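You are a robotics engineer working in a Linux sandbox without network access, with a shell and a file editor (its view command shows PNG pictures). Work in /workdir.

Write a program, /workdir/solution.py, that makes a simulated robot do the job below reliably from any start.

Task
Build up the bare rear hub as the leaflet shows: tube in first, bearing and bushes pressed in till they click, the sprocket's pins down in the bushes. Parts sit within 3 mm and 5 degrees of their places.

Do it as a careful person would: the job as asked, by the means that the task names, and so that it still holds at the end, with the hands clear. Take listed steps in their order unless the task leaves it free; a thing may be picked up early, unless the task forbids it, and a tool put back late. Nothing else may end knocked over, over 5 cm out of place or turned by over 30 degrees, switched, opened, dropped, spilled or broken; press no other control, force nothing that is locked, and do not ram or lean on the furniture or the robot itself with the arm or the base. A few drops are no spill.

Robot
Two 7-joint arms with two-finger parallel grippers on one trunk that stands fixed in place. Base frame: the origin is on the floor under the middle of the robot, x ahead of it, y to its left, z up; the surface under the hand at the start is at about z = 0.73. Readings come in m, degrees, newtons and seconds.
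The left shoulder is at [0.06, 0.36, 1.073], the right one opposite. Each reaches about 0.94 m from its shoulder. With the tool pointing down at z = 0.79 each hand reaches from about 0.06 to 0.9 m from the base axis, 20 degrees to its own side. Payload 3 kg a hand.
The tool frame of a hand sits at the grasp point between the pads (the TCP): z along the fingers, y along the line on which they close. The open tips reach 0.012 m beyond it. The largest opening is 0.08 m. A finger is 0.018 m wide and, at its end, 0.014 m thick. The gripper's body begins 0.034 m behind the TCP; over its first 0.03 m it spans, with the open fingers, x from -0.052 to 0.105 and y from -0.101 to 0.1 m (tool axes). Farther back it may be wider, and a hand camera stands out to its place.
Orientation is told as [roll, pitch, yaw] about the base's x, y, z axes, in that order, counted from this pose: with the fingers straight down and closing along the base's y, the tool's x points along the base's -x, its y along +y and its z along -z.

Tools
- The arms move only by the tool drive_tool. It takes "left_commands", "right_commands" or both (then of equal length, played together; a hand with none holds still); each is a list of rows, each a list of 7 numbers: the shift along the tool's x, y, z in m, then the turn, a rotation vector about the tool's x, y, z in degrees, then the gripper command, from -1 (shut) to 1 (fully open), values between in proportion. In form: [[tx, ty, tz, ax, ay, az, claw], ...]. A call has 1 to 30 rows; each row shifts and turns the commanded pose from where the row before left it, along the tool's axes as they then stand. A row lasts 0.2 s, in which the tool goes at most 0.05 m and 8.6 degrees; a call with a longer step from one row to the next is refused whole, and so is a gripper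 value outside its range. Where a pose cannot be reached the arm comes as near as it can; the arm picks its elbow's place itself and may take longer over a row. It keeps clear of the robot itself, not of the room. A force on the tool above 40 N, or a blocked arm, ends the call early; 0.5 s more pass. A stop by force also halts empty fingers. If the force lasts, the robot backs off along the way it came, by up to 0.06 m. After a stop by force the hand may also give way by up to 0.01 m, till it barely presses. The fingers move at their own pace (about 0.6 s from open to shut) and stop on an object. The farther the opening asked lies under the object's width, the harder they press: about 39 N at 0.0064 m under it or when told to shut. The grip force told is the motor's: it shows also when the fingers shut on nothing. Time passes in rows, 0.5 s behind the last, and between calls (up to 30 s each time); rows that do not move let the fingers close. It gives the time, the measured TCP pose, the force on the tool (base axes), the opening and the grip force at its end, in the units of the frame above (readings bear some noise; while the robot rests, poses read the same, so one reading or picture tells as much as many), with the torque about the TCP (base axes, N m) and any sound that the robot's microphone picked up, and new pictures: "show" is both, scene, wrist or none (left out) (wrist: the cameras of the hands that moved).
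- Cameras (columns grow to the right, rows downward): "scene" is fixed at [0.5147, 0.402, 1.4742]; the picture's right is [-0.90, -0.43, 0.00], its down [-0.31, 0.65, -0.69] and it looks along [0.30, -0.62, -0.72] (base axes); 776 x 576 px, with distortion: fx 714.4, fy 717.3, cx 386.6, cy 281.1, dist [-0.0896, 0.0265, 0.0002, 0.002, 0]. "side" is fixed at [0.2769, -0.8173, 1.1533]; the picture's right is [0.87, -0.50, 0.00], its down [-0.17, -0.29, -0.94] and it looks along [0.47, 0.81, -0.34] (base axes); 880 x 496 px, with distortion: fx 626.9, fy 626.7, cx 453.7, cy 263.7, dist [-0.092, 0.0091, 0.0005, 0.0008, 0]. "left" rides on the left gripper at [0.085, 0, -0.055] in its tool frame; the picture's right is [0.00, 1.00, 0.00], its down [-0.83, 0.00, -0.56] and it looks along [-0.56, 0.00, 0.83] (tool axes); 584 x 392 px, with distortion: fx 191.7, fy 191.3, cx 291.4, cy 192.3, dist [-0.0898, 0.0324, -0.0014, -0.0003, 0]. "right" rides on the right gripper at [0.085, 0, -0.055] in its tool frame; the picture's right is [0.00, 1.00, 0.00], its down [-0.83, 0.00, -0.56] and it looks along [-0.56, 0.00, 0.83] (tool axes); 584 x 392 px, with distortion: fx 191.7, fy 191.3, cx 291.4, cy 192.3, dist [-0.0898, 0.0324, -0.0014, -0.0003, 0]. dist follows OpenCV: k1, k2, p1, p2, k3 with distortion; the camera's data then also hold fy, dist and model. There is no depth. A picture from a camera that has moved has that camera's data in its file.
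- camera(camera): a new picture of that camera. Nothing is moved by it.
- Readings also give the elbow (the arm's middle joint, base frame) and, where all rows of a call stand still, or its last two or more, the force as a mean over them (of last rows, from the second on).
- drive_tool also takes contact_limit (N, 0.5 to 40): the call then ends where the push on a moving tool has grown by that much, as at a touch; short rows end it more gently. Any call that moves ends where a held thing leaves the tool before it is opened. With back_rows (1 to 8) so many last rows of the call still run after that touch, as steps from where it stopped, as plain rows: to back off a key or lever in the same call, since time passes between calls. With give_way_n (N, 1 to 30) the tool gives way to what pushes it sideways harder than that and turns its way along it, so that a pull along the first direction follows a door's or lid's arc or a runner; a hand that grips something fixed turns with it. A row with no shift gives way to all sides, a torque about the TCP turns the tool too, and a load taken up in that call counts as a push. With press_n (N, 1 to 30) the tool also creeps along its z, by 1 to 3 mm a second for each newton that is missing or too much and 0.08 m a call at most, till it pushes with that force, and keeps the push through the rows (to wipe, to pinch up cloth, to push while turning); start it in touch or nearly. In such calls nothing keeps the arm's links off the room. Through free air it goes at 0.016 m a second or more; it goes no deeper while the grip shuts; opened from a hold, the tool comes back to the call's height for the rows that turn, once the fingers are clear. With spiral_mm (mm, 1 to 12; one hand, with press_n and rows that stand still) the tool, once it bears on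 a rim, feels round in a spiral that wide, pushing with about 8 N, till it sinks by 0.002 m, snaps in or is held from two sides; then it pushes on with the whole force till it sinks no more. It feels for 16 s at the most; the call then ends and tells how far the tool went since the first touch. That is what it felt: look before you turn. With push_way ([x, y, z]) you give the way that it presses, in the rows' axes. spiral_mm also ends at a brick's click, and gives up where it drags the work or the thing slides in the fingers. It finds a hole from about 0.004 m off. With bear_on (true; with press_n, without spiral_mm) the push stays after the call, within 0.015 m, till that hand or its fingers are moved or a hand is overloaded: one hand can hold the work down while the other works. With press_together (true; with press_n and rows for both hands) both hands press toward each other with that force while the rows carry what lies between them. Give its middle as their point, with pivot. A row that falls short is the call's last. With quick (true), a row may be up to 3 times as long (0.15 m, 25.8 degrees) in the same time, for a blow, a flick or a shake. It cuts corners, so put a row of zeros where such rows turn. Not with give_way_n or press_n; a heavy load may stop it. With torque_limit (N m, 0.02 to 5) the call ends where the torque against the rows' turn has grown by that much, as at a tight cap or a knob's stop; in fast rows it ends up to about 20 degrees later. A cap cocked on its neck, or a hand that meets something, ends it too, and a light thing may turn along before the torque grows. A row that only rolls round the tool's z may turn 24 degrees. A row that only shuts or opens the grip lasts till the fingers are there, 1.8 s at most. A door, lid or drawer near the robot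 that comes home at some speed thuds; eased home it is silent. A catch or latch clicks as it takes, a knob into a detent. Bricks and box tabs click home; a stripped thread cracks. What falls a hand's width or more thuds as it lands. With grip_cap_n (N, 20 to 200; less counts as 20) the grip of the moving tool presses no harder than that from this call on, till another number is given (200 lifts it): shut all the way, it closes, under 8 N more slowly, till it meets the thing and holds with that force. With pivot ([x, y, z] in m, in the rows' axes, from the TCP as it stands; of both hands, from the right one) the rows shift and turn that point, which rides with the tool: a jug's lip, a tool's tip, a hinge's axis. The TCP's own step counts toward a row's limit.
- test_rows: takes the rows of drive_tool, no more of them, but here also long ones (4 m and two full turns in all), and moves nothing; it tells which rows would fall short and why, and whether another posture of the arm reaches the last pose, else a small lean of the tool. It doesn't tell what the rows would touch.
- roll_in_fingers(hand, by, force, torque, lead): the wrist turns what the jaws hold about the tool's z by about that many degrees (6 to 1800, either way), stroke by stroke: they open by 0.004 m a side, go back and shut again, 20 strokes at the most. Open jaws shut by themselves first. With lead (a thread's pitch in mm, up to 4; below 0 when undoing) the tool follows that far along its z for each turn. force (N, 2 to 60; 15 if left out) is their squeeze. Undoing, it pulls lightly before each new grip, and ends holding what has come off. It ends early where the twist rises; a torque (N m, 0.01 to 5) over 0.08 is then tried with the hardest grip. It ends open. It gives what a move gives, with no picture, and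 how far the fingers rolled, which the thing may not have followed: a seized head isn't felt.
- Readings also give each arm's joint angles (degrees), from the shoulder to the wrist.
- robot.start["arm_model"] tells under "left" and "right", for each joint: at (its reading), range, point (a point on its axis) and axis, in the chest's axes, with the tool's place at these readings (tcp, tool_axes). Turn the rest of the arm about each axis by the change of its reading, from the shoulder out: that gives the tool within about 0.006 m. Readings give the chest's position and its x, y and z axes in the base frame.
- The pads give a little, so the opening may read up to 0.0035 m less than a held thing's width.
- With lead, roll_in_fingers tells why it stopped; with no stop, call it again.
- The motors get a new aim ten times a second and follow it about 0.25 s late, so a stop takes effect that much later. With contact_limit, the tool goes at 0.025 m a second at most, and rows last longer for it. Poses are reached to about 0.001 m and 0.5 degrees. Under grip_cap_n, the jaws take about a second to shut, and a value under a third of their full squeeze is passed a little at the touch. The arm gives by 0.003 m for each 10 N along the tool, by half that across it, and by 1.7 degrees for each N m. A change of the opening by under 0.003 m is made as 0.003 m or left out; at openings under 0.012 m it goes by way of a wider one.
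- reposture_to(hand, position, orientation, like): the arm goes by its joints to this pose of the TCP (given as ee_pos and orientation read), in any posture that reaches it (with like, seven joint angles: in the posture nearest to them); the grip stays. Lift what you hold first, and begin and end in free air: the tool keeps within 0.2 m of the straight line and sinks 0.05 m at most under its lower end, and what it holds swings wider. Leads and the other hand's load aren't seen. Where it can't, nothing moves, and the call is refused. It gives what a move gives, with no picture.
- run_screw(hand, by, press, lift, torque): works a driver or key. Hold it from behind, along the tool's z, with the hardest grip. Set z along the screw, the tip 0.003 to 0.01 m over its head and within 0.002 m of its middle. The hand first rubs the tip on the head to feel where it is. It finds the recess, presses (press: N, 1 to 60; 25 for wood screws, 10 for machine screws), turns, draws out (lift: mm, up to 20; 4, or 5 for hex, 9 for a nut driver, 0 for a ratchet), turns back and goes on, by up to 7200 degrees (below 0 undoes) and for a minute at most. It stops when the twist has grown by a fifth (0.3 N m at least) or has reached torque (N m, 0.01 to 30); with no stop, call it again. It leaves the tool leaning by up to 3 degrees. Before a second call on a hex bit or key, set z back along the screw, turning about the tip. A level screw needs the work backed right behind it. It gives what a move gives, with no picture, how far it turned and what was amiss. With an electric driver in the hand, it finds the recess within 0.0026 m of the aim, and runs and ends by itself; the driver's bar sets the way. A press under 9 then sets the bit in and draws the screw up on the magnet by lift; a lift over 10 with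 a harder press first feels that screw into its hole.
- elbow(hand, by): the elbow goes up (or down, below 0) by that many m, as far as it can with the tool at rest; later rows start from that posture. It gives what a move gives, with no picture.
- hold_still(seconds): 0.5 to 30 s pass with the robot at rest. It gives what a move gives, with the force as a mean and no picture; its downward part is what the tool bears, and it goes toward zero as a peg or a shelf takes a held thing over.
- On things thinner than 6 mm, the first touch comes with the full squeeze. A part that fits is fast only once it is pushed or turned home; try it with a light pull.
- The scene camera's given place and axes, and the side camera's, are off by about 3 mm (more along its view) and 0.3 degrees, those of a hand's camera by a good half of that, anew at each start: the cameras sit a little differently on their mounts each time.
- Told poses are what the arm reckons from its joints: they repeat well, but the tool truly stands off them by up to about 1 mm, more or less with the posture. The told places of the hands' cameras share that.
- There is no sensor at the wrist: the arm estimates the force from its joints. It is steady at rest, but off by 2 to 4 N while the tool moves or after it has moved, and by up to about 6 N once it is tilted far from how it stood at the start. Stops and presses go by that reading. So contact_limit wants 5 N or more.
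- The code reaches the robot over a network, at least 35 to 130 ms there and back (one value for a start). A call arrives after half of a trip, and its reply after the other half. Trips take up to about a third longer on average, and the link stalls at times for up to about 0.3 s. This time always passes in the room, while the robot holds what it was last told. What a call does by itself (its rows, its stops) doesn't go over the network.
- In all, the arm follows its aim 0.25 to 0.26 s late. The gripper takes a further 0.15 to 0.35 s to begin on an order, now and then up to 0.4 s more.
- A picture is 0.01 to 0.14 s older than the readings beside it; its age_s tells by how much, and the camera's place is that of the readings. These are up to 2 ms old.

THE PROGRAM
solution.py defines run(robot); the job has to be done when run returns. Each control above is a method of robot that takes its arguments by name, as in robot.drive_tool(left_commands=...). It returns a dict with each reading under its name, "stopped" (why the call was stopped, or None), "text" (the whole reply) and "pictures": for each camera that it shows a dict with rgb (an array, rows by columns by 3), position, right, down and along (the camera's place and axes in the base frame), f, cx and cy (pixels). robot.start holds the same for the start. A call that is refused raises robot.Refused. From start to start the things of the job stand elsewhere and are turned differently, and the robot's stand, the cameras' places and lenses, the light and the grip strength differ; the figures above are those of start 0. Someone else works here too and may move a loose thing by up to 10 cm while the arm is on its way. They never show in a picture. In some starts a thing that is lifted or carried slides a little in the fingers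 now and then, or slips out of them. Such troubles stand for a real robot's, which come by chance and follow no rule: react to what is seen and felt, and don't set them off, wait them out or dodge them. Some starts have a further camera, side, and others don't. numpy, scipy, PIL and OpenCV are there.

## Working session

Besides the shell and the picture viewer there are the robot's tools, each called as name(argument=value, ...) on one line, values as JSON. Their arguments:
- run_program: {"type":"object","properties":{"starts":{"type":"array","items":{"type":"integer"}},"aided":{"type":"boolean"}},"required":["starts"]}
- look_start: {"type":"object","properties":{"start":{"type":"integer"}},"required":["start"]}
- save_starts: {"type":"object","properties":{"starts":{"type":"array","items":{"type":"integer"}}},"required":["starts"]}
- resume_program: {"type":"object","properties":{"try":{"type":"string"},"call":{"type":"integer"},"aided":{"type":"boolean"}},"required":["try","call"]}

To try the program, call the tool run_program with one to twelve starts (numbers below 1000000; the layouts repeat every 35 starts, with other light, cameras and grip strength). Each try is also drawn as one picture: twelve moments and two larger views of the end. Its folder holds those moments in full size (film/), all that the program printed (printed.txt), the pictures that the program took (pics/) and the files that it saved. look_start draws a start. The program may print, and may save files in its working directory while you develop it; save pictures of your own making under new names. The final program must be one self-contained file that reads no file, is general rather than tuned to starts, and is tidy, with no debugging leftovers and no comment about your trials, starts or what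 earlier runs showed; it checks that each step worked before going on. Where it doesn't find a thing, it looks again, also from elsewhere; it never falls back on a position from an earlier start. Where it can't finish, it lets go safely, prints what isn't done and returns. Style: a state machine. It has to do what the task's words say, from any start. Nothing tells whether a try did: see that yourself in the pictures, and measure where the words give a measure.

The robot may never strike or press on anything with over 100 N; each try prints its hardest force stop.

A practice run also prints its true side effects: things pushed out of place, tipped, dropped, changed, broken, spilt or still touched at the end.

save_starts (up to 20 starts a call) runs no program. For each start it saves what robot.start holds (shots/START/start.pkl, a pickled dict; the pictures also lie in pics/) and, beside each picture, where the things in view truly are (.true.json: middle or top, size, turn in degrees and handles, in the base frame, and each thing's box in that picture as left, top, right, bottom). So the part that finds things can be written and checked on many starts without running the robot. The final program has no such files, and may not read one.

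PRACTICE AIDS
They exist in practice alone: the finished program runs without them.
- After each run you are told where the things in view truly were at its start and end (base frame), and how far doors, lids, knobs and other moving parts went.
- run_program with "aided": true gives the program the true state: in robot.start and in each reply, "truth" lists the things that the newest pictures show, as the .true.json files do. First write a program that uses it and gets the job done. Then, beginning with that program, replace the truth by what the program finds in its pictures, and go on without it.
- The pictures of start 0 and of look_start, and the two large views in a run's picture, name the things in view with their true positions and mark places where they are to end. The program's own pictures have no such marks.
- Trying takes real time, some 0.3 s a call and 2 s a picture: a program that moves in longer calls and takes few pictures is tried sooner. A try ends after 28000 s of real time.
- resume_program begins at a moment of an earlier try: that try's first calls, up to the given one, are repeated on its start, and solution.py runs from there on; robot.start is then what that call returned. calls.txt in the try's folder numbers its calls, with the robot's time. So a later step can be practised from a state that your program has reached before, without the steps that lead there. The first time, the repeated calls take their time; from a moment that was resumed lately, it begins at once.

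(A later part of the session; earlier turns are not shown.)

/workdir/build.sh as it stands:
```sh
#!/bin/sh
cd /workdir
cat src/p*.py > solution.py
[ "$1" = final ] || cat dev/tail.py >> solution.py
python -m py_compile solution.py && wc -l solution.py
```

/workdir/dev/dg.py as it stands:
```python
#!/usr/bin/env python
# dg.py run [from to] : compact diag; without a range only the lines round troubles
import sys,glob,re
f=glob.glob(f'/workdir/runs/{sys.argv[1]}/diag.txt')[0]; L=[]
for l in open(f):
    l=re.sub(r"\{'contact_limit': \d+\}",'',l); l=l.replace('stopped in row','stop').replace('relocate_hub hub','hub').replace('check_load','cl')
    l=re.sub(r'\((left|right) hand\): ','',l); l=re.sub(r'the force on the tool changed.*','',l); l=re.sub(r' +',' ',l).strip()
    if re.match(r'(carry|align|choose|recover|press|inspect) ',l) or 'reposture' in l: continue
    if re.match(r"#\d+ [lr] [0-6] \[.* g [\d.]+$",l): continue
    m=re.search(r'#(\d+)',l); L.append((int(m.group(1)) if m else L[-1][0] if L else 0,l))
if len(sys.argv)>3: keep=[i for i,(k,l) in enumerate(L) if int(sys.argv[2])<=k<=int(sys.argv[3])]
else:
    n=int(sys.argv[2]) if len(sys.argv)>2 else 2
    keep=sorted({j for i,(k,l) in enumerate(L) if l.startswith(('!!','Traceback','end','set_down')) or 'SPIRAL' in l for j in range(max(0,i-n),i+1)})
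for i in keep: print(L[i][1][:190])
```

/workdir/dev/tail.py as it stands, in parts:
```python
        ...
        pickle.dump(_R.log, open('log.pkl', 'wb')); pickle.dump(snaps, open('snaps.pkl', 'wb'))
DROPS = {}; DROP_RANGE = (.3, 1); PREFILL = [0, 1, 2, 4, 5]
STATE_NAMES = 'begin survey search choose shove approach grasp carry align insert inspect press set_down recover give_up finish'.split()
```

```bash
cd /workdir; cat src/p6_job.py
```

```text
HOVER = 12 * MM
PARKING = Pose(np.array([0.45, 0.40, 1.04]), -180.0, 0.0)
STATIONS = [((0.66, 0.28), (0.66, 0.09)), ((0.68, 0.22), (0.60, 0.0)), ((0.70, 0.38), (0.70, 0.16))]
SMALL_PARTS = (TUBE, BEARING, BUSH, COLLAR)
MOUNT_SLACK = slack((1.7, 1.7, 2.5), 0.4, 0.6)
PATIENCE = 10  # setbacks in a row on one part

Transfer = namedtuple("Transfer", "cost arm part pick room seat")


def mirrored(pose, arm):
    """A pose of the left arm, or its mirror image for the right one."""
    side = -arm.kinematics.sense
    return Pose(pose.p * (1, side, 1), pose.yaw * side, pose.tilt)


def apart(a, b):
    return norm((a - b)[:2])


class Bench:
    """What is known about the things on the table, and which seats are still empty."""

    def __init__(self):
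        self.assembly, self.seats = copy.copy(HUB), list(SEATS)
        self.fixed, self.loose, self.missing = {}, [], []
        self.doubts, self.empty_places, self.bare_spots, self.mishaps = [], [], [], []
        self.table = np.zeros(Grid(2 * MM).cells.shape[:2], np.uint8)

    @property
    def hub(self):
        return self.fixed["hub"]

    def things(self, but=None):
        return [thing for thing in (*self.fixed.values(), *self.loose) if thing is not but]

    def terrain(self, but=None, expected=()):
        return Terrain([*self.things(but), *expected], self.table, self.mishaps)

    def next_seats(self):
        return [seat for seat in self.seats if seat.kind is self.seats[0].kind]

    def next_parts(self):
        return [thing for thing in self.loose if thing.kind is self.seats[0].kind]

    def crowd(self, part):
        """The small parts that stand close round one on the table."""
        return [thing for thing in self.loose if thing is not part and thing.kind in SMALL_PARTS and part.on_table
                and apart(thing.middle, part.middle) < part.kind.radius + 40 * MM]

    def home(self, seat):
        return seat.kind.at(self.hub.frame @ seat.place)

    def take_stock(self, views, held):
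        """Finds everything anew, and notes what is missing and where it may be."""
        self.keep("leaflet", find_leaflet(views))
        yaw = azimuth(self.hub.frame.R[:, 0]) if "hub" in self.fixed else 0.0
        self.keep("hub", best_of(find_large(self.assembly, views, [self.fixed["leaflet"]], yaw)))
        self.loose, self.doubts, self.missing = [], [], [seat.kind for seat in self.seats]
        for kind in held:
            self.missing.remove(kind)
        if SPROCKET in self.missing:
            self.sift(find_large(SPROCKET, views, [self.fixed["leaflet"]]), SURE)
        block = best_of(find_large(BLOCK, views, self.things()))
        if block.quality > SURE:
            self.loose.append(block.thing.settled())
        self.table |= find_table(views, self.hub, self.loose)
        kinds = [kind for kind in SMALL_PARTS if kind in self.missing]
        if kinds:
            matches = find_small(kinds, views, self.table, self.things())
            self.sift([match for match in matches if self.possible(match.thing, 5 * MM)], 0.85 * SURE)
        self.bare_spots = find_bare_spots(views, self.table)

    def possible(self, part, margin):
        """Whether a part can be where it seems to be: over the table and, if it is small, not in another thing."""
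        inside = (thing.hides(part.middle[None], part.middle + 0.1 * MM * UP, margin)[0] for thing in self.things())
        return self.table[Grid(2 * MM).index(part.middle)] and not (part.kind in SMALL_PARTS and any(inside))

    def keep(self, name, match):
        if match.quality > (SURE if name in self.fixed else LIKELY):
            self.fixed[name] = match.thing.settled()
        if name not in self.fixed:
            raise Setback(f"the {name} is not in sight")

    def sift(self, matches, least):
        """Takes the best matches for the missing parts. The others stay doubtful."""
        for thing, quality, _ in sorted(matches, key=lambda match: -match.quality):
            if all(apart(thing.middle, other.middle) > 15 * MM for other in self.loose):
                refuted = any(apart(thing.middle, place) < 20 * MM for place in self.empty_places)
                if quality > least + 0.25 * refuted and thing.kind in self.missing:
                    self.add(thing)
                elif quality > 0.2:
                    self.doubts.append(thing)

    def add(self, part):
        self.missing.remove(part.kind)
        self.loose.append(part.settled())

    def replace(self, old, new):
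        self.loose = [new if thing is old else thing for thing in self.loose if new or thing is not old]

    def hiding_places(self, kind):
        """Middles and radii of the regions where a part that was not found may be."""
        doubts = [thing for thing in self.doubts if (thing.kind in SMALL_PARTS) == (kind in SMALL_PARTS)]
        bearers = [thing for thing in self.things() if thing.kind is not LEAFLET and kind in SMALL_PARTS]
        return ([(self.hub.middle, self.hub.kind.radius + 30 * MM)] + [(thing.middle, 30 * MM) for thing in doubts[:3]]
                + [(thing.middle, thing.kind.radius + 25 * MM) for thing in bearers if thing is not self.hub])

    def look_for(self, kind, views, centre, radius):
        """Searches a region for a missing part in any attitude. Tells whether it was there."""
        if kind in SMALL_PARTS:
            places = self.terrain().resting_places(centre, radius)
        else:
            places = np.r_[centre[:2], TABLE + 55 * MM] + lattice(4 * MM, 40 * MM, 40 * MM, 40 * MM)
        thing, quality, _ = find_stray(kind, views, places, self.things())
        found = quality > 0.52 and self.possible(thing, 0.0)
        if found:
            self.add(thing)
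        return found

    def relocate(self, part, views, radius):
        """Finds a loose part again near its place, whichever way up it turns out to be."""
        others = self.things(part)
        match = recognise([part], views, radius, others, 0.3)
        if (match.quality < 0.7 or part.kind.flips) and part.on_table and part.kind in SMALL_PARTS:
            other = recognise(guesses([part.kind], np.r_[part.middle[:2], TABLE]), views, radius, others, 0.3)
            match = other if other.quality > 1.1 * match.quality else match
        if latest_quality(match.thing, views, others, 20) < LIKELY:
            self.empty_places.append(part.middle)
            raise Setback(f"the {part.kind.name} is not where it was")
        found = match.thing.settled()
        self.replace(part, found)
        return found

    def check_neighbours(self, part, view):
        for thing in self.loose:
            near = thing is not part and apart(thing.middle, part.middle) < 0.12 + thing.kind.radius
            if near and view.sees(thing.corners, self.things(thing)).mean() > 0.8:
                match = recognise([thing], [view], 6 * MM, self.things(thing), 0.3)
                if match.quality < 0.4 * SURE:
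                    self.empty_places.append(thing.middle)
                    raise Setback(f"the {thing.kind.name} is not where it was")
                if match.quality > SURE:
                    self.replace(thing, match.thing.settled())

    def relocate_hub(self, views, radius=8 * MM, covers=()):
        others = [*self.things(self.hub), *covers]
        match = recognise([self.hub], views, radius, others, 0.3)
        if latest_quality(match.thing, views, others, 60) < 0.85 * SURE:
            raise Setback("the hub is not where it was")
        self.fixed["hub"] = match.thing.settled()

    def find_in_seat(self, seat, views):
        """The seat's part, if the views show it in the seat or standing out of it."""
        home = self.home(seat)
        options = [home.at(home.frame @ Frame(height * UP, turn("z", yaw))) for yaw in (0, 90)[:1 + seat.kind.turned]
                   for height in np.arange(0, seat.depth + 2 * MM, 1.5 * MM)]
        if seat.kind is TUBE:  # inside the boss it shows only as a black mouth
            rim = sum(view.shade(self.hub.frame.p + HUB.height * UP, 18.7 * MM) for view in views)
            mouths = [sum(view.shade(tube.frame.p + TUBE.height * UP, 4 * MM) for view in views) for tube in options]
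            return options[np.argmin(mouths)] if min(mouths) < 0.11 * rim else None
        guess = ranked(scan(thing, views, lattice(MM, MM, MM, 0), [self.hub]) for thing in options)[0]
        match = fit(guess, views, slack((0.3, 0.3, 3), 1, seat.kind.turned), [self.hub])
        return match.thing if match.quality > 0.8 * SURE else None

    def fill(self, seat, part):
        """From now on the seat's part counts as a piece of the hub."""
        self.seats = [other for other in self.seats if other is not seat]
        quarters = round(azimuth((self.hub.frame.inverse() @ part.frame).R[:, 0]) / 90)
        place = seat.place @ shifted(R=turn("z", 90 * quarters))
        self.assembly.shape = self.assembly.shape + [prism.placed(place) for prism in seat.kind.shape]
        self.fixed["hub"] = self.assembly.at(self.hub.frame)

    def plan_fitting(self, arms, parts, seats, room):
        """The cheapest first move of the cheapest way to share the parts out among the seats."""
        plans, insertions, whole = {}, {}, self.terrain()
        for (i, part), arm in itertools.product(enumerate(parts), arms):
            terrain = self.terrain(part)
            for pick, (j, seat) in itertools.product(plan_picks(arm, part, terrain, room), enumerate(seats)):
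                load = in_hand(part, pick.pose.frame)
                key = arm.name, j, round(upright_tilt(load) / 5), part.standing, None if part.on_table else i
                if key not in insertions:
                    insertions[key] = plan_insertion(arm, load, self.hub, seat, whole if part.on_table else terrain)
                if insertions[key]:
                    cost = pick.cost + insertions[key].cost + 2 * (arm is not arms[0]) + 2 * (not arm.calibrated)
                    plans[i, j] = cheapest([plans.get((i, j)), Transfer(cost, arm, part, pick.pose, room, seat)])
        pairings = [[plans[pair] for pair in enumerate(order) if pair in plans]
                    for order in itertools.permutations(range(len(seats)))]
        return cheapest(min(pairings, key=lambda pairing: sum(plan.cost - 100 for plan in pairing)))

    def plan_relay(self, arms, parts, room):
        """The cheapest way to move a part to where it can be taken differently."""
        plans = []
        for part, arm in itertools.product(parts, arms):
            terrain = self.terrain(part)
            for pick in plan_picks(arm, part, terrain, room):
                rest = self.plan_rest(arm, in_hand(part, pick.pose.frame), terrain, 2)
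                if rest:
                    plans.append(Transfer(pick.cost + rest.cost, arm, part, pick.pose, room, None))
        return cheapest(plans)

    def plan_rest(self, arm, load, terrain, count):
        return cheapest(plan_setting_down(arm, load, spot, terrain) for spot in self.bare_spots[:count])

    def plan_transfer(self, arms, parts, seats):
        """The next move of a part, by the first of the arms unless another is much better placed."""
        fittings = (self.plan_fitting(arms, parts, seats, room) for room in FINGER_ROOMS if seats)
        relays = (self.plan_relay(arms, parts, room) for room in FINGER_ROOMS)
        return next(filter(None, itertools.chain(fittings, relays)), None)


class Job:
    """The state machine. Each state does one step, checks it and returns the next state."""

    def __init__(self, robot):
        self.troubles = (Setback, robot.Refused)
        self.arms = [Arm(robot, name) for name in HANDS]
        self.arm, self.bench = self.arms[0], Bench()
        self.transfer = self.seat = None
        self.views, self.load_seen = [], False
        self.reach = self.proud = 0.0
        self.surveys = self.setbacks = self.tries = self.presses = 0

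    def run(self):
        state = self.begin
        while state:
            try:
                state = state()
            except self.troubles as trouble:
                self.note_setback(trouble)
                state = self.recover
            if state and self.setbacks > PATIENCE:
                state = self.give_up

    # Moves and looks that the states share

    def note_setback(self, reason):
        self.setbacks += 1
        print(f"Setback: {reason}.")

    def active_first(self):
        return sorted(self.arms, key=lambda arm: arm is not self.arm)

    def nearest_arm(self, point):
        return min(self.arms, key=lambda arm: norm(point - arm.kinematics.shoulder) - 0.1 * arm.calibrated)

    def travel(self, goal):
        arm = self.arm
        route = plan_route(arm, goal, self.bench.terrain()) if "hub" in self.bench.fixed else [goal]
        if route is None:
            raise Setback(f"the {arm.name} arm has no clear way")
        arm.follow(*route)
        arm.straighten()
        if norm(arm.pose.p - goal.p) > 3 * MM:
            arm.follow(goal, step=20 * MM)

    def park(self):
        goal = mirrored(PARKING, self.arm)
        if norm(self.arm.pose.p - goal.p) > 0.01:
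            self.travel(goal)

    def use(self, arm):
        """Only one arm is over the table at a time."""
        if arm is not self.arm:
            self.park()
            self.arm = arm

    def engage(self, arm):
        """Hands close work to an arm. The first time, views all round the hub tell how its camera is mounted."""
        self.use(arm)
        if arm.calibrated:
            return
        bench = self.bench
        views, others = list(self.look_round(bench.hub.frame.p + 0.06 * UP, (0, 25), 4)), bench.things(bench.hub)
        if len(views) > 1:
            hub = recognise([bench.hub], views, 8 * MM, others).thing.set_on(TABLE)
            match = fit(hub, views, resting(hub, 0), others, mount=MOUNT_SLACK, reaches=(4, 3, 2, 1.5, 1.2, 1.2))
            if match.quality < SURE:
                raise Setback("the hub is not where it was")
            bench.fixed["hub"], arm.mount_error, arm.calibrated = match.thing, match.mount, True

    def look(self):
        """A view in which the arm's load has been found and is accounted for."""
        arm = self.arm
        view = arm.look()
        if arm.load:
            match = find_in_fingers(arm.load.at(view.tool @ arm.load.frame), view, [self.bench.hub])
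            self.load_seen = match.quality > 0.25
            if self.load_seen:
                arm.load = match.thing.at(view.tool.inverse() @ match.thing.frame)
            view.block(match.thing)
        return view

    def look_down_on(self, target, pose):
        """Looks at a target from as nearly straight above as the tool's orientation in a pose allows."""
        arm, terrain = self.arm, self.bench.terrain()
        wide = arm.load is not None and arm.load.kind is SPROCKET
        steepest = 5 if wide else np.clip(pose.tilt, 8, 30)
        spots = (viewpoint(target, pose.yaw, pose.tilt, angle, z) for angle in (steepest, steepest + 12)
                 for z in (TRAVEL + 0.04 * wide, TRAVEL + 0.06))
        overhead = pose.at_height(TRAVEL + 0.04 * wide)
        self.travel(next((spot for spot in spots if terrain.passable(arm, [spot])), overhead))
        return self.look()

    def look_round(self, target, slants, count, expected=()):
        """Yields views of a target from several sides."""
        spots = plan_views(self.arm, target, self.bench.terrain(expected=expected), slants, count)
        for spot in spots or [self.arm.pose]:
            self.travel(spot)
            yield self.look()

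    def plan_seating(self, seats):
        load, terrain = self.arm.load, self.bench.terrain()
        for seat in seats:
            choice = seat.kind is load.kind and plan_insertion(self.arm, load, self.bench.hub, seat, terrain)
            if choice:
                return seat, choice.pose
        return None, None

    def let_go(self, room):
        arm = self.arm
        width, arm.load = GRIPS[arm.load.kind].width, None
        arm.set_fingers(width + 2 * room)
        arm.rise(TRAVEL)

    # The states

    def begin(self):
        self.park()
        self.use(self.arms[1])
        self.park()
        return self.survey

    def survey(self):
        """Looks over the whole table with both hands' cameras, each time from other places."""
        views, stations = [], STATIONS[self.surveys % len(STATIONS)]
        self.surveys += 1
        for arm in self.active_first():
            self.use(arm)
            for x, y in stations:
                self.travel(mirrored(Pose(np.array([x, y, 1.02]), PARKING.yaw, 20.0), arm))
                views.append(self.look())
        loaded = [arm for arm in self.arms if arm.load]
        self.bench.take_stock(views, [arm.load.kind for arm in loaded])
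        if loaded:
            self.use(loaded[0])
            return self.carry
        return self.search if self.bench.missing else self.choose

    def search(self):
        """Looks closely in the seats, on and round the other things, and at doubtful spots for a missing part."""
        bench, kind = self.bench, self.bench.missing[0]
        for centre, radius in bench.hiding_places(kind):
            self.engage(self.nearest_arm(centre))
            views = list(self.look_round(centre, (10, 25), 3))
            if apart(centre, bench.hub.middle) < 0.01 and kind is bench.seats[0].kind:
                for seat in bench.next_seats():
                    if bench.find_in_seat(seat, views):
                        bench.missing.remove(kind)
                        self.seat, self.presses = seat, 0
                        return self.inspect
            if bench.look_for(kind, views, centre, radius):
                return self.search if bench.missing else self.choose
        self.note_setback(f"the search for the {kind.name} was in vain")
        return self.choose

    def choose(self):
        """Picks the next part, its seat and the arm for it, or else a neighbour that is in its way."""
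        bench = self.bench
        if not bench.seats:
            return self.finish
        seats, parts = bench.next_seats(), bench.next_parts()
        if not parts:
            raise Setback(f"the {seats[0].kind.name} is not in sight")
        arms = self.active_first()
        self.transfer = bench.plan_transfer(arms, parts, seats) or bench.plan_transfer(arms, bench.crowd(parts[0]), [])
        if self.transfer is None:
            return self.shove
        self.engage(self.transfer.arm)
        return self.approach

    def shove(self):
        """Takes a close look at a part that cannot be taken as it lies, and pushes it into a better position."""
        bench, part = self.bench, self.bench.next_parts()[0]
        self.engage(self.nearest_arm(part.middle))
        part = bench.relocate(part, list(self.look_round(part.middle, (10, 25), 2)), 12 * MM)
        stroke = cheapest(plan_shove(arm, part, bench.terrain(part)) for arm in self.arms)
        if stroke is None:
            raise Setback(f"the {part.kind.name} is out of reach")
        _, arm, start, way = stroke
        self.use(arm)
        arm.set_fingers(0.0)
        self.travel(start.shifted(30 * MM * UP))
        if arm.feel(start, 2 * MM):
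            arm.feel(start.shifted(SHOVE * way), 2 * MM)
            arm.feel(arm.pose.shifted(-3 * MM * way))
        arm.rise(TRAVEL)
        arm.set_fingers(0.05)
        self.note_setback(f"the {part.kind.name} had to be shoved")
        return self.survey

    def approach(self):
        """Takes a close look at the part and its neighbours."""
        arm, bench, (_, _, part, pick, room, seat) = self.arm, self.bench, self.transfer
        arm.set_fingers(GRIPS[part.kind].width + 2 * room)
        self.views = [self.look_down_on(part.middle, pick)]
        part = bench.relocate(part, self.views, 12 * MM)
        bench.check_neighbours(part, self.views[0])
        self.transfer = bench.plan_transfer([arm], [part], [seat] if seat else [])
        if self.transfer is None:
            self.note_setback(f"the {arm.name} hand cannot take the {part.kind.name}")
            return self.choose
        return self.grasp

    def grasp(self):
        """Looks once more from just above, takes the part and measures how it sits in the fingers."""
        arm, bench, (_, _, part, pick, room, _) = self.arm, self.bench, self.transfer
        width = GRIPS[part.kind].width
        arm.set_fingers(width + 2 * room)
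        self.travel(pick.shifted(45 * MM * UP))
        found = bench.relocate(part, self.views + [self.look()], 3 * MM)
        if norm(found.axis - part.axis) > math.radians(20):
            self.note_setback(f"the {part.kind.name} lies otherwise than it seemed")
            return self.choose
        pick = Pose.of(found.frame @ part.frame.inverse() @ pick.frame, pick.yaw)
        arm.follow(pick.shifted(35 * MM * UP))
        if arm.feel(pick, 3 * MM):
            arm.set_fingers(0.0)
        if abs(arm.gap + 1 * MM - width) > 2.5 * MM:
            bench.mishaps.append(pick)
            arm.set_fingers(width + 2 * room)
            raise Setback(f"the fingers did not get hold of the {part.kind.name}")
        view = self.look()
        bench.replace(found, None)
        held = clamped(found, view.tool)
        if found.on_table:
            held = fit(held, [view], slack((3, 3, 0.3), 0, 5 * part.kind.turned), bench.things()).thing
        arm.load, self.tries = in_hand(held, view.tool), 0
        arm.rise(TRAVEL)
        return self.carry

    def carry(self):
        """Brings the part to the hub and looks at both."""
        seats = sorted(self.bench.next_seats(), key=lambda seat: seat is not self.transfer.seat)
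        self.seat, pose = self.plan_seating(seats)
        if pose is None:
            return self.set_down
        self.views = [self.look_down_on(self.bench.hub.frame.p + 0.06 * UP, pose)]
        self.bench.relocate_hub(self.views)
        return self.align if self.load_seen else self.set_down

    def align(self):
        """Holds the part upright just over its seat and looks again."""
        arm, bench = self.arm, self.bench
        seat, pose = self.plan_seating([self.seat])
        if pose is None:
            return self.carry
        self.reach = bench.home(seat).frame.p[2] + seat.depth - pose.frame.to_world(arm.load.frame.p)[2]
        self.travel(pose.shifted((self.reach + HOVER) * UP))
        before = arm.load
        bench.relocate_hub(self.views + [self.look()], 3 * MM)
        if not self.load_seen:
            return self.set_down
        if norm(arm.load.axis - before.axis) > math.radians(3) or norm(arm.load.middle - before.middle) > 3 * MM:
            self.note_setback(f"the {seat.kind.name} has shifted in the fingers")
            return self.align
        return self.insert

    def insert(self):
        """Lowers the part into its seat, feels for the opening if it meets the rim, and lets go once it is in."""
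        arm, seat = self.arm, self.seat
        home = self.bench.home(seat).frame
        opening, enough = home.p + seat.depth * UP, min(seat.entry, self.reach - 1.2 * MM)
        for height in (8 * MM, 5 * MM, 2.5 * MM, -self.reach):
            spin = wrapped(azimuth(home.R[:, 0]) - azimuth(arm.held.frame.R[:, 0]), 90) * seat.kind.turned
            if not arm.feel(arm.pose.shifted(opening + height * UP - arm.held.frame.p)._replace(yaw=arm.pose.yaw + spin)):
                break
        for search in ({}, {"spiral_mm": 3}):
            if -8 * MM < opening[2] - arm.held.frame.p[2] < enough:
                arm.push(10, rows=4, **search)
        self.look()
        upright = arm.held.axis[2] > math.cos(math.radians(8))
        if self.load_seen and upright and opening[2] - arm.held.frame.p[2] >= enough:
            self.presses = 0
            self.let_go(RELEASE_ROOM)
            return self.inspect
        self.tries += 1
        self.note_setback(f"the {seat.kind.name} did not go in")
        arm.rise(TRAVEL)
        return self.carry if self.tries < 2 else self.set_down

    def inspect(self):
        """Measures how far the part stands out of its seat. It is home when it is level and, if it has to, clicked."""
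        bench, seat, views = self.bench, self.seat, []
        home = bench.home(seat)
        for view in self.look_round(home.middle, (28,), 3, [home.moved(seat.depth * UP)]):
            views.append(view)
            bench.relocate_hub(views, covers=[home])
            part = bench.find_in_seat(seat, views)
            if part:
                break
        else:
            raise Setback(f"the {seat.kind.name} is not in its seat")
        self.proud = part.frame.p[2] - home.frame.p[2]
        clicked = any(arm.clicked for arm in self.arms)
        sticks_out = self.proud > (5 if clicked or seat.kind is TUBE else 2.5) * MM
        if (sticks_out or seat.pressed and not clicked) and self.presses < 3:
            return self.press
        if sticks_out:
            self.note_setback(f"the {seat.kind.name} does not go home")
            bench.loose.append(part)
            return self.choose
        bench.fill(seat, part)
        self.setbacks = 0
        for arm in self.arms:
            arm.clicked = False
        return self.choose

    def press(self):
        """Presses the part home with the tips of the shut fingers."""
        arm, seat = self.arm, self.seat
        choice = plan_press(arm, self.bench.home(seat).frame.p + seat.kind.height * UP, self.bench.terrain())
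        self.presses += 1
        if choice is None:
            return self.inspect
        arm.set_fingers(0.0)
        self.travel(choice.pose.shifted((self.proud + 12 * MM) * UP))
        arm.feel(choice.pose.shifted((self.proud + 2 * MM) * UP), 2 * MM)
        arm.push(30 if seat.pressed else 12, lean=11)
        arm.rise(TRAVEL)
        arm.set_fingers(0.05)
        return self.inspect

    def set_down(self):
        """Leaves the part on a bare spot of the table, to take it afresh."""
        arm, bench, name = self.arm, self.bench, self.arm.load.kind.name
        choice = bench.plan_rest(arm, arm.load, bench.terrain(), 5)
        if choice is None:
            raise Setback(f"there is no room for the {name}")
        self.travel(choice.pose.shifted(25 * MM * UP))
        arm.feel(choice.pose.shifted(-1 * MM * UP), 1.5 * MM, limit=6)
        self.let_go(FINGER_ROOMS[0])
        self.note_setback(f"the {name} had to be set down")
        return self.survey

    def recover(self):
        self.arm.rise(TRAVEL)
        return self.survey

    def give_up(self):
        """Puts down what is held and takes the hands away."""
        for arm in self.active_first():
            self.arm = arm
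            with contextlib.suppress(*self.troubles):
                if arm.load:
                    self.set_down()
            with contextlib.suppress(*self.troubles):
                if arm.load:
                    arm.feel(arm.pose.at_height(TABLE), 3 * MM, limit=6)
                    self.let_go(RELEASE_ROOM)
            with contextlib.suppress(*self.troubles):
                self.park()
        print("Not done: " + ", ".join(seat.kind.name for seat in self.bench.seats) + ".")

    def finish(self):
        self.park()
        print("The hub is built up.")


def run(robot):
    Job(robot).run()
```

```bash
cd /workdir; ./build.sh; cat src/p1_base.py src/p2_shapes.py
```

```text
1738 solution.py
import contextlib
import copy
import itertools
import math
from collections import namedtuple

import cv2
import numpy as np
from scipy.spatial.transform import Rotation

MM = 0.001
TABLE = 0.73
UP = np.array([0.0, 0.0, 1.0])
HANDS = ("left", "right")
FINGERS_DOWN = np.diag([-1.0, 1.0, -1.0])


def turn(axis, degrees):
    return Rotation.from_euler(axis, degrees, degrees=True).as_matrix()


def heading(degrees):
    return np.array([math.cos(math.radians(degrees)), math.sin(math.radians(degrees)), 0.0])


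def azimuth(vector):
    return math.degrees(math.atan2(vector[1], vector[0]))


def wrapped(angle, period=360.0):
    return (angle + period / 2) % period - period / 2


def norm(vector):
    return float(np.linalg.norm(vector))


class Frame(namedtuple("Frame", "p R")):
    """A rigid placement: origin p and axes R."""

    def to_world(self, points):
        return np.asarray(points) @ self.R.T + self.p

    def to_local(self, points):
        return (np.asarray(points) - self.p) @ self.R

    def __matmul__(self, other):
        return Frame(self.to_world(other.p), self.R @ other.R)

    def inverse(self):
        return Frame(-self.p @ self.R, self.R.T)


class Pose(namedtuple("Pose", "p yaw tilt roll", defaults=[0.0])):
    """A tool pose. The yaw is not wrapped, a positive tilt raises the camera, and without roll the jaws close level."""

    @classmethod
    def of(cls, frame, near_yaw):
        spin, roll, tilt = Rotation.from_matrix(FINGERS_DOWN @ frame.R).as_euler("ZXY", degrees=True)
        return cls(frame.p, near_yaw + wrapped(-spin - near_yaw), tilt, roll)

    @property
    def frame(self):
        return Frame(self.p, FINGERS_DOWN @ turn("ZXY", [-self.yaw, self.roll, self.tilt]))

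    def shifted(self, by):
        return self._replace(p=self.p + by)

    def at_height(self, z):
        return self._replace(p=np.array([self.p[0], self.p[1], z]))

    def towards(self, goal, step, angle):
        """Evenly spaced poses up to the goal, no more than `step` m and `angle` degrees apart."""
        swing = math.hypot(goal.yaw - self.yaw, goal.tilt - self.tilt) + abs(goal.roll - self.roll)
        count = max(1, math.ceil(norm(goal.p - self.p) / step), math.ceil(swing / angle))
        return [Pose(*(a + (b - a) * k / count for a, b in zip(self, goal))) for k in range(1, count + 1)]


class Kinematics:
    """Tells how comfortably one arm reaches tool poses."""

    def __init__(self, start, hand):
        model = start["arm_model"][hand]
        chest = np.array(start["chest position"])
        self.points = np.array(model["point"]) + chest
        self.axes = np.array(model["axis"])
        self.axes /= np.linalg.norm(self.axes, axis=1, keepdims=True)
        self.zero = np.radians(model["at"])
        self.limits = np.radians(model["range"])
        self.limits[3, 0] = np.radians(30)  # the arm is at its longest before the elbow meets its stop
        self.tool = Frame(np.array(model["tcp"]) + chest, np.array(model["tool_axes"]).T)
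        self.shoulder = self.points[0]
        self.sense = 1.0 if hand == "right" else -1.0

    def radial(self, point):
        return azimuth(point - self.shoulder)

    def forward(self, q):
        R, t = np.tile(np.eye(3), (len(q), 1, 1)), np.zeros((len(q), 3))
        points, axes = [], []
        for j in range(7):
            points.append(R @ self.points[j] + t)
            axes.append(R @ self.axes[j])
            R = R @ Rotation.from_rotvec(np.outer(q[:, j] - self.zero[j], self.axes[j])).as_matrix()
            t = points[-1] - R @ self.points[j]
        return R @ self.tool.p + t, R @ self.tool.R, np.stack(points, 1), np.stack(axes, 1)

    def solve(self, poses):
        """Joint angles, joint places and the remaining miss, reached by leaning over from the upright tool."""
        goal = np.array([pose.p for pose in poses])
        yaw, tilt, roll = np.array([pose[1:] for pose in poses], float).T
        radial = np.degrees(np.arctan2(*(goal - self.shoulder).T[1::-1]))
        q = np.radians(np.tile([0.0, 30.0, 0.0, 110.0, 0.0, 40.0, 0.0], (len(poses), 1)))
        q[:, 0], q[:, 6] = np.radians(self.sense * radial), np.radians(self.sense * (radial - yaw))
        for lean in np.clip(np.arange(-2, 22) / 10, 0, 1):
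            wanted = FINGERS_DOWN @ turn("ZXY", np.c_[-yaw, lean * roll, lean * tilt])
            p, R, points, axes = self.forward(q)
            twist = Rotation.from_matrix(wanted @ R.transpose(0, 2, 1)).as_rotvec()
            error = np.concatenate([goal - p, 0.3 * twist], 1)
            J = np.concatenate([np.cross(axes, p[:, None] - points), 0.3 * axes], 2)
            gain = np.linalg.solve(J.transpose(0, 2, 1) @ J + 3e-4 * np.eye(6), error[..., None])
            q = np.clip(q + np.clip((J @ gain)[..., 0], -0.3, 0.3), *self.limits.T)
        return np.degrees(q), points, np.linalg.norm(error, axis=1)


def shifted(x=0.0, y=0.0, z=0.0, R=np.eye(3)):
    return Frame(np.array([x, y, z]) * MM, R)


def nudge(motion):
    """The frame reached by a shift (m) and a rotation vector (rad)."""
    return Frame(motion[:3], cv2.Rodrigues(motion[3:])[0])


# Inks tell how brightness and warmth of colour change from inside a contour to outside it.
DARK, LIGHT, WARM, PALE = np.array([1.0, 0.0]), np.array([-1.0, 0.0]), np.array([0.0, -0.8]), np.array([-0.4, -0.8])
SEAL, STEEL = np.array([0.7, -0.4]), np.array([1.0, -1.1])


class Prism:
    """A convex solid, given in mm. Without height it is only a mark on the face that looks along its z."""

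    def __init__(self, corners, low, high, ink=None, place=shifted(), spacing=2.5):
        self.recipe = corners, low, high, ink, place, spacing
        self.ink, self.solid = ink, high > low
        lower, upper = (place.to_world(np.c_[corners, np.full(len(corners), z)] * MM) for z in (low, high))
        self.corners, self.axis = np.r_[lower, upper], place.R[:, 2]
        self.middle = self.corners.mean(0)
        self.size = np.linalg.norm(self.corners - self.middle, axis=1).max()
        sides = np.cross(np.roll(lower, -1, 0) - lower, self.axis)
        self.normals = np.r_[sides / np.linalg.norm(sides, axis=1, keepdims=True), [-self.axis, self.axis]]
        self.offsets = (self.normals * np.r_[lower, lower[:1], upper[:1]]).sum(1)
        n, samples = len(corners), []
        for k in range(n):
            edges = [(upper[k - 1], upper[k], (k - 1) % n, n + 1), (lower[k - 1], lower[k], (k - 1) % n, n),
                     (lower[k], upper[k], (k - 1) % n, k)]
            for a, b, *faces in edges if self.solid else edges[:1]:
                count = max(1, round(norm(b - a) / (spacing * MM)))
                samples += [(a + (b - a) * (j + 0.5) / count, (b - a) / norm(b - a), faces) for j in range(count)]
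        self.points, self.tangents, self.faces = (np.array(column) for column in zip(*samples))

    def placed(self, frame):
        corners, low, high, ink, place, spacing = self.recipe
        return Prism(corners, low, high, ink, frame @ place, spacing)

    def outline(self, eye):
        """Which edge points lie on the silhouette."""
        facing = self.normals @ eye > self.offsets
        if self.solid:
            return facing[self.faces[:, 0]] != facing[self.faces[:, 1]]
        return np.full(len(self.points), facing[-1])

    def span(self, origins, directions, margin=0.0):
        """Where lines enter and leave the solid, grown by a margin."""
        room, rate = self.offsets + margin - origins @ self.normals.T, directions @ self.normals.T
        t = room / np.where(abs(rate) < 1e-12, 1e-12, rate)
        return np.where(rate <= -1e-12, t, -np.inf).max(-1), np.where(rate > -1e-12, t, np.inf).min(-1)

    def hides(self, points, eye, margin):
        enter, leave = self.span(points, eye - points, margin)
        return np.maximum(enter, 0) < np.minimum(leave, 1)


def cylinder(radius, low, high, ink=None, x=0.0, y=0.0, R=np.eye(3)):
    count = 4 * round(4 + radius / 6)
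    corners = np.array([heading(360 * k / count)[:2] for k in range(count)]) * radius / math.cos(math.pi / count)
    return Prism(corners, low, high, ink, shifted(x, y, 0, R), max(2.5, radius / 6))


def circle(radius, z, ink, x=0.0, y=0.0):
    """A mark on an upper face, or at height 0 on the underside."""
    return cylinder(radius, z, z, ink, x, y, np.eye(3) if z else turn("x", 180))


def box(xs, ys, zs, ink=None, place=shifted(), spacing=5.0):
    return Prism(np.array([(xs[i], ys[j]) for i, j in ((0, 0), (1, 0), (1, 1), (0, 1))]), *zs, ink, place, spacing)


class Thing(namedtuple("Thing", "kind frame shape")):
    """An object at its place. Its origin is the middle of its underside."""

    @property
    def axis(self):
        return self.frame.R[:, 2]

    @property
    def middle(self):
        return self.frame.p + self.axis * self.kind.height / 2

    @property
    def corners(self):
        return self.frame.to_world(np.concatenate([prism.corners for prism in self.shape]))

    @property
    def level(self):
        return self.corners[:, 2].min()

    @property
    def standing(self):
        return abs(self.axis[2]) > 0.5

    @property
    def lean(self):
        """The rotation vector by which it is off standing straight or lying level."""
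        straight = self.axis * (UP if self.standing else 1 - UP)
        hinge = np.cross(straight, self.axis) / norm(straight)
        return hinge * math.asin(norm(hinge)) / max(norm(hinge), 1e-9)

    @property
    def on_table(self):
        return norm(self.lean) < math.radians(4) and self.level < TABLE + 5 * MM

    def at(self, frame):
        return self._replace(frame=frame)

    def moved(self, by):
        return self.at(Frame(self.frame.p + by, self.frame.R))

    def swung(self, rotation, pivot):
        return self.at(nudge(np.r_[pivot, rotation]) @ self.moved(-pivot).frame)

    def set_on(self, level):
        return self.moved((level - self.level) * UP)

    def straightened(self):
        return self.swung(-self.lean, self.middle)

    def settled(self):
        return self.straightened().set_on(TABLE) if self.on_table else self

    def hides(self, points, eye, margin=1.0 * MM):
        points, eye = self.frame.to_local(points), self.frame.to_local(eye)
        solids, hidden = [prism for prism in self.shape if prism.solid], np.zeros(len(points), bool)
        rays, middles = points - eye, np.array([prism.middle for prism in solids]) - eye
        misses = (middles ** 2).sum(1) - (rays @ middles.T) ** 2 / (rays ** 2).sum(1, keepdims=True)
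        for prism in itertools.compress(solids, (misses < [(prism.size + 2 * margin) ** 2 for prism in solids]).any(0)):
            hidden |= prism.hides(points, eye, margin)
        return hidden

    def contours(self, eye):
        """Points, tangents, outward directions and inks of the contours that the eye sees, in the thing's axes."""
        eye, found = self.frame.to_local(eye), []
        for prism in self.shape:
            if prism.ink is not None:
                shown = prism.outline(eye)
                points = prism.points[shown]
                found.append(np.c_[points, prism.tangents[shown], points - prism.middle,
                                   np.tile(prism.ink, (len(points), 1))])
        found = np.concatenate(found)
        for prism in self.shape:
            if prism.solid:  # a warm outline is lost not only behind the thing, but also in front of it
                enter, leave = prism.span(found[:, :3], eye - found[:, :3], -0.2 * MM)
                found = found[np.where((found[:, 9:] == WARM).all(1), enter, np.maximum(enter, 0)) >= np.minimum(leave, 1)]
        return np.split(found, [3, 6, 9], axis=1)


class Kind:
    """A sort of object: its shape, its size and the ways it can rest on a level surface."""

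    def __init__(self, name, radius, height, shape, turns=(0,), rolls=(), flips=False):
        self.name, self.radius, self.height, self.shape = name, radius * MM, height * MM, shape
        self.turned, self.flips, self.slender = len(turns) > 1, flips, height >= 2 * radius
        self.rests = [shifted(R=turn("z", yaw)) for yaw in turns]
        self.rests += [shifted(z=height, R=turn("x", 180))] * flips
        self.rests += [shifted(z=radius, R=turn("z", yaw) @ turn("y", 90)) @ shifted(z=-height / 2) for yaw in rolls]

    def at(self, frame):
        return Thing(self, frame, self.shape)

    def centred(self, middle, R):
        return self.at(Frame(middle - R[:, 2] * self.height / 2, R))

    def attitudes(self):
        """Evenly spread ways in which it may lie when it has fallen on something."""
        step, most = (12, 48) if self.turned else (18, 180 if self.flips else 90)
        return [turn("yz", [tilt, yaw]) for tilt in range(0, most + 1, step) for yaw in
                np.linspace(0, 360, max(1, round(360 / step * math.sin(math.radians(tilt)))), endpoint=False)]


BOLT_CIRCLE = [40 * heading(90 * k)[:2] for k in range(4)]
QUARTER = range(-40, 50, 10)
HUB = Kind("hub", 74, 88, [
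    cylinder(74, 8, 11, PALE), cylinder(74.1, 47, 49.5, PALE), cylinder(64, 0, 60.4), cylinder(21, 60, 87.4),
    circle(16.45, 87.4, DARK), *(circle(11.9, 60.4, DARK, *spot) for spot in BOLT_CIRCLE)], QUARTER)
BOLT_HEAD = np.array([7.5 * heading(45 + 60 * k)[:2] for k in range(6)])
SPROCKET = Kind("sprocket", 67, 38, [
    cylinder(50, 16, 22), cylinder(67, 22, 28), cylinder(27.5, 28, 38), circle(27.5, 38, LIGHT), circle(21.6, 38, DARK),
    *(prism for spot in BOLT_CIRCLE for prism in (
        cylinder(4.6, 0, 16, None, *spot), cylinder(6.5, 28, 33.2, None, *spot),
        Prism(BOLT_HEAD, 33.2, 33.2, LIGHT, shifted(*spot))))], range(0, 180, 10))
TUBE = Kind("tube", 8.5, 42, [cylinder(8.1, 0, 42, STEEL), circle(6.1, 42, 2 * DARK), circle(6.1, 0, 2 * DARK)],
            rolls=range(0, 180, 15))
BEARING = Kind("bearing", 16, 10, [
    cylinder(16, 0, 10), circle(16.15, 10, PALE), circle(13.2, 10, SEAL), circle(9.05, 10, -SEAL), circle(5.8, 10, DARK)])
BUSH = Kind("bush", 12, 28, [
    cylinder(11.85, 0.9, 27.4, DARK), *(circle(r, z, ink) for r, ink in ((7.25, LIGHT), (5.05, DARK)) for z in (0, 28))],
    rolls=range(0, 180, 15))
COLLAR = Kind("collar", 12, 24, [
    cylinder(5.7, 0, 8.3, WARM), cylinder(11.8, 8.3, 24, WARM), circle(3.65, 24, DARK), circle(3.65, 0, DARK)],
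    rolls=range(0, 360, 20), flips=True)
BLOCK = Kind("block", 35, 14, [box((-25, 25), (-25, 25), (0, 14), WARM), circle(6.5, 14, DARK)], QUARTER)
LEAFLET = Kind("leaflet", 210, 265, [
    box((0, 300), (-210, 210), (-2, 0), PALE, shifted(R=turn("y", -62)), 12), box((100, 195), (-210, 210), (0, 150))],
    range(-8, 9, 2))


def hand_shape(gap):
    """Fingers and palm in the tool frame."""
    half, shape = gap / 2 / MM, [box((-20, 20), (-100, 100), (-45, -34)), box((-26, 26), (-100, 100), (-110, -45))]
    for side in (turn("z", 0), turn("z", 180)):
        shape += [box((-9, 9), (half, half + 15), (-8, 12), None, shifted(R=side), 4),
                  box((-9.5, 9.5), (half + 3, half + 21), (-16, -8), None, shifted(R=side)),
                  box((-10, 10), (half + 6, half + 29), (-34, -16), None, shifted(R=side))]
    return shape


HAND_BACK = [box((72, 110), (-14, 14), (-86, -49)), box((30, 80), (-8, 8), (-100, -72)),
             box((-53, -26), (-16, 16), (-85, -47)), box((-48, 48), (-48, 48), (-270, -110), spacing=20)]


class Grip(namedtuple("Grip", "width level reversible")):
    """How a part is taken: its width, the fingertips' height over its underside, and whether its ends are alike."""


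GRIPS = {TUBE: Grip(17 * MM, 24 * MM, True), BEARING: Grip(32 * MM, 5 * MM, True), BUSH: Grip(24 * MM, 13 * MM, True),
         SPROCKET: Grip(56 * MM, 29.5 * MM, False), COLLAR: Grip(24 * MM, 11.5 * MM, False)}


class Seat(namedtuple("Seat", "kind place depth entry pressed")):
    """A part's place in the hub's axes, its depth there and the depth from which it stays in, and if it clicks."""


SEATS = [Seat(TUBE, shifted(z=39), 42 * MM, 9 * MM, False),
         Seat(BEARING, shifted(z=81), 7 * MM, 1.8 * MM, True),
         *(Seat(BUSH, shifted(*spot, 40), 21 * MM, 6 * MM, True) for spot in BOLT_CIRCLE),
         Seat(SPROCKET, shifted(z=52), 16 * MM, 8 * MM, False),
         Seat(COLLAR, shifted(z=83), 8 * MM, 3.5 * MM, False)]
```

resume_program(try="runs/014_start32", call=227, aided=true)

```text
start 32: the program ran to its end; ended at 818 s after 190 calls; force stops 0; side effects: none; picture: runs/018_start32/film.png
truly, at the start (base frame, m): bare rear hub middle [0.784, -0.116, 0.774], turned -83.0 degrees; black bearing spacer tube middle [0.855, -0.241, 0.751], turned 42.0 degrees; rear sprocket middle [0.621, -0.305, 0.749], turned 7.0 degrees; axle collar middle [0.848, 0.033, 0.742], turned -138.0 degrees; sealed wheel bearing middle [0.584, -0.181, 0.735], turned -53.0 degrees; rubber cush bush middle [0.645, 0.068, 0.744], turned 69.0 degrees; rubber cush bush middle [0.646, -0.194, 0.744], turned 68.0 degrees; rubber cush bush middle [0.614, -0.066, 0.744], turned 23.0 degrees; rubber cush bush middle [0.663, -0.133, 0.744], turned 108.0 degrees; collar block middle [0.775, -0.27, 0.737], turned -90.0 degrees
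truly, at the end (base frame, m): bare rear hub middle [0.783, -0.116, 0.774], turned -83.0 degrees; rear sprocket middle [0.783, -0.116, 0.801], turned 98.0 degrees; axle collar middle [0.784, -0.116, 0.825], turned -125.0 degrees; sealed wheel bearing middle [0.783, -0.116, 0.816], turned 22.0 degrees; rubber cush bush middle [0.759, -0.148, 0.784], turned -82.0 degrees; rubber cush bush middle [0.752, -0.092, 0.784], turned -36.0 degrees; rubber cush bush middle [0.808, -0.085, 0.784], turned 28.0 degrees; blue plastic tray middle [0.76, 0.445, 0.745], turned -90.0 degrees
Setback: the right hand cannot take the bush.
Setback: the bush had to be shoved.
Setback: the bush had to be set down.
Setback: the right hand cannot take the collar.
The hub is built up.
```

```bash
cd /workdir; python dev/dg.py 018_start32 | cut -c1-200 | head -120; ls runs/018_start32
```

```text
approach #29 t134 right bush [812.2 -86.1 798.3] c25.0 y187 t-0 r19 room12 None
#32 relocate bush q0.88 [812. -86.3 797.6] err[-1. -0.3 -0.4] tilt50
!! the right hand cannot take the bush
#40 r 16 [839.3 -93.9 823. ] F [-2.7, -0.2, 1.2] g 0.0
#41 r 15 [814.8 -87.7 829.6] F [-2.0, -0.2, 0.7] g 0.0 stop 15
!! the bush had to be shoved
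#68 relocate bush q0.92 [812.1 -86.5 797.9] err[-0.9 -0.5 -0.1] tilt48
#70 r 12 [822.9 -89.1 811.1] F [-2.1, 1.0, 0.5] g 0.0496
set_down #73 t276 right
#76 r 18 [672.6 26.1 760.5] F [-3.1, 0.5, 4.0] g 0.0226
!! the bush had to be set down
#151 relocate collar q0.82 [847.2 32.6 742. ] err[-0.8 -0.4 -0. ] tilt0
#151 relocate collar q0.82 [847.2 32.6 742. ] err[-0.8 -0.4 -0. ] tilt0
!! the right hand cannot take the collar
#183 l 4 {'press_n': 10} [ 781.8 -115.3 848.1] F [-2.0, 0.9, 8.9] g 0.0233
#184 l 4 {'press_n': 10, 'spiral_mm': 3} [ 783.9 -116.2 839.8] F [-0.3, 0.0, 3.9] g 0.0229 stop 4 it sank and bears again, or is held from
INS collar depth 8.0/8.0 off [-3.7 -0.1] SPIRAL
#189 fit find_in_seat collar q0.73 err[-0.8 -0.8 0.4] tilt0
finish #189 t545 left
end t549 calls 191 sim 818.3
calls.txt
diag.txt
film
film.png
log.pkl
pics
printed.txt
snaps.pkl
solution.py
```

View /workdir/runs/018_start32/film.png

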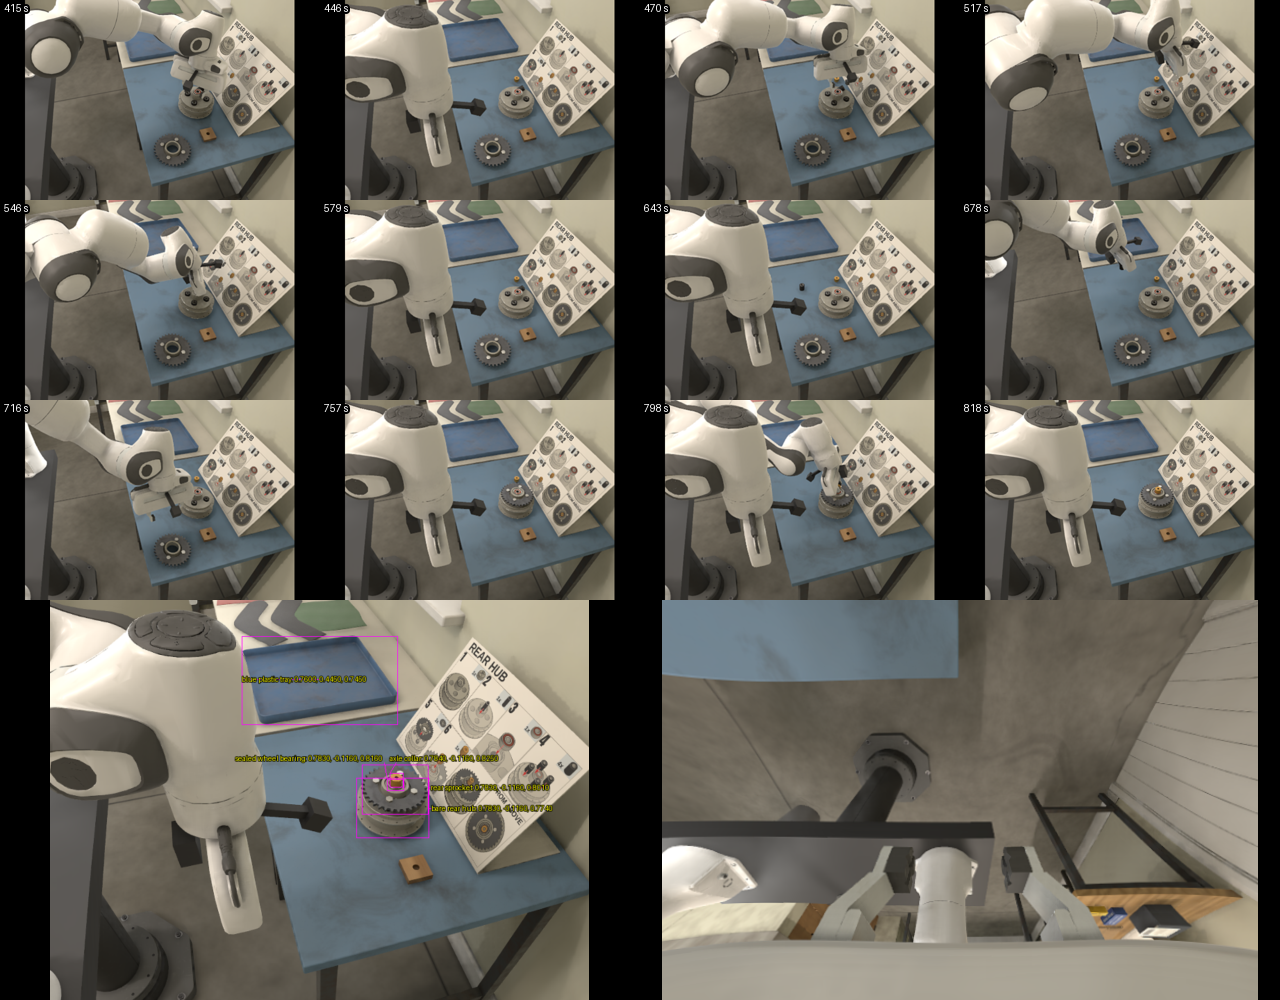

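```bash
cd /workdir; sed -i 's/PREFILL = \[0, 1, 2, 4, 5\]/PREFILL = []/' dev/tail.py; tail -42 runs/018_start32/diag.txt | cut -c1-200
```

```text
    #144 cl sprocket q0.63 err[-1.4 -1.  -0.6] tilt3 MOVED [-10.3   0.4  43.9] up13.1
inspect #146 t449 right
    #148 relocate_hub hub q0.83 [ 782.9 -116.9  774. ] err[-0.1 -0.9  0. ] tilt0 132
    #148 fit find_in_seat sprocket q0.86 err[-0.1 -1.   0.5] tilt0
choose #148 t452 right
approach #148 t452 right collar [846.2  33.  742. ] c20.1 y210 t35 r0 room12 [ 0.  0. 83.]
    #151 relocate collar q0.82 [847.2  32.6 742. ] err[-0.8 -0.4 -0. ] tilt0
    #151 relocate collar q0.82 [847.2  32.6 742. ] err[-0.8 -0.4 -0. ] tilt0
  !! the right hand cannot take the collar
choose #151 t457 right
    #160 fit engage hub q0.87 err[-1.2  0.1  0. ] tilt0
approach #160 t479 left collar [847.2  32.6 742. ] c29.6 y-210 t45 r0 room12 [ 0.  0. 83.]
    #163 elbow [8.2, 46.5, 9.1, 98.8, -36.6, -10.5, -159.4]
    #164 relocate collar q0.73 [846.3  33.6 742. ] err[-1.7  0.6 -0. ] tilt0
    #164 relocate collar q0.73 [846.3  33.6 742. ] err[-1.7  0.6 -0. ] tilt0
grasp #164 t483 left collar [846.3  33.6 742. ] c35.1 y-45 t-25 r0 room12 [ 0.  0. 83.]
    #167 relocate collar q0.73 [846.6  32.7 742.2] err[-1.4 -0.3  0.2] tilt0
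    #167 relocate collar q0.73 [846.6  32.7 742.2] err[-1.4 -0.3  0.2] tilt0
    #169 l 12 {'contact_limit': 8} [846.9  32.6 757.1] F [-0.1, -0.7, -0.1] g 0.0481 
    #171 fit grasp collar q0.67 err[ 0.4 -1.6  0.3] tilt0 load [ 9.7 -0.5 25.1] up-25.1
carry #172 t498 left
    #174 elbow [42.5, 57.3, -15.0, 58.8, 15.1, 40.3, -2.7]
    #175 cl collar q0.62 err[ 0.7 -1.  -0.1] tilt0
    #175 relocate_hub hub q0.87 [ 782.3 -116.5  774. ] err[-0.7 -0.5 -0. ] tilt0 270
align #175 t505 left
    #178 cl collar q0.48 err[ 1.5 -1.7  0.8] tilt0
    #178 relocate_hub hub q0.78 [ 782.2 -116.5  774.5] err[-0.8 -0.5  0.5] tilt0 270 265
insert #178 t510 left reach8.0 y-30 t-25
    #179 l 4 {'contact_limit': 8} [ 780.2 -115.   856.5] F [-0.6, -1.8, 3.1] g 0.0233 
    #180 l 4 {'contact_limit': 8} [ 781.2 -114.3  852.5] F [-1.5, -2.3, 2.0] g 0.0233 
    #181 l 3 {'contact_limit': 8} [ 781.2 -114.7  850.1] F [-1.0, -1.7, 1.2] g 0.0233 
    #182 l 11 {'contact_limit': 8} [ 781.6 -115.1  848.1] F [-0.8, -0.1, 3.6] g 0.0233 stopped in row 8 (left hand): the force on the tool changed by as much
    #183 l 4 {'press_n': 10} [ 781.8 -115.3  848.1] F [-2.0, 0.9, 8.9] g 0.0233 
    #184 l 4 {'press_n': 10, 'spiral_mm': 3} [ 783.9 -116.2  839.8] F [-0.3, 0.0, 3.9] g 0.0229 stopped in row 4 (left hand): it sank and bears again, or is held from
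    INS collar depth 8.0/8.0 off [-3.7 -0.1]  SPIRAL
    #185 cl collar q0.55 err[-0.3 -0.9  0.9] tilt1 MOVED [11.  -0.4 23.4] up-26.5
inspect #187 t543 left
    #189 relocate_hub hub q0.78 [ 782.2 -116.6  774.1] err[-0.8 -0.6  0.1] tilt0 174
    #189 fit find_in_seat collar q0.73 err[-0.8 -0.8  0.4] tilt0
choose #189 t545 left
finish #189 t545 left
end t549 calls 191 sim 818.3
```

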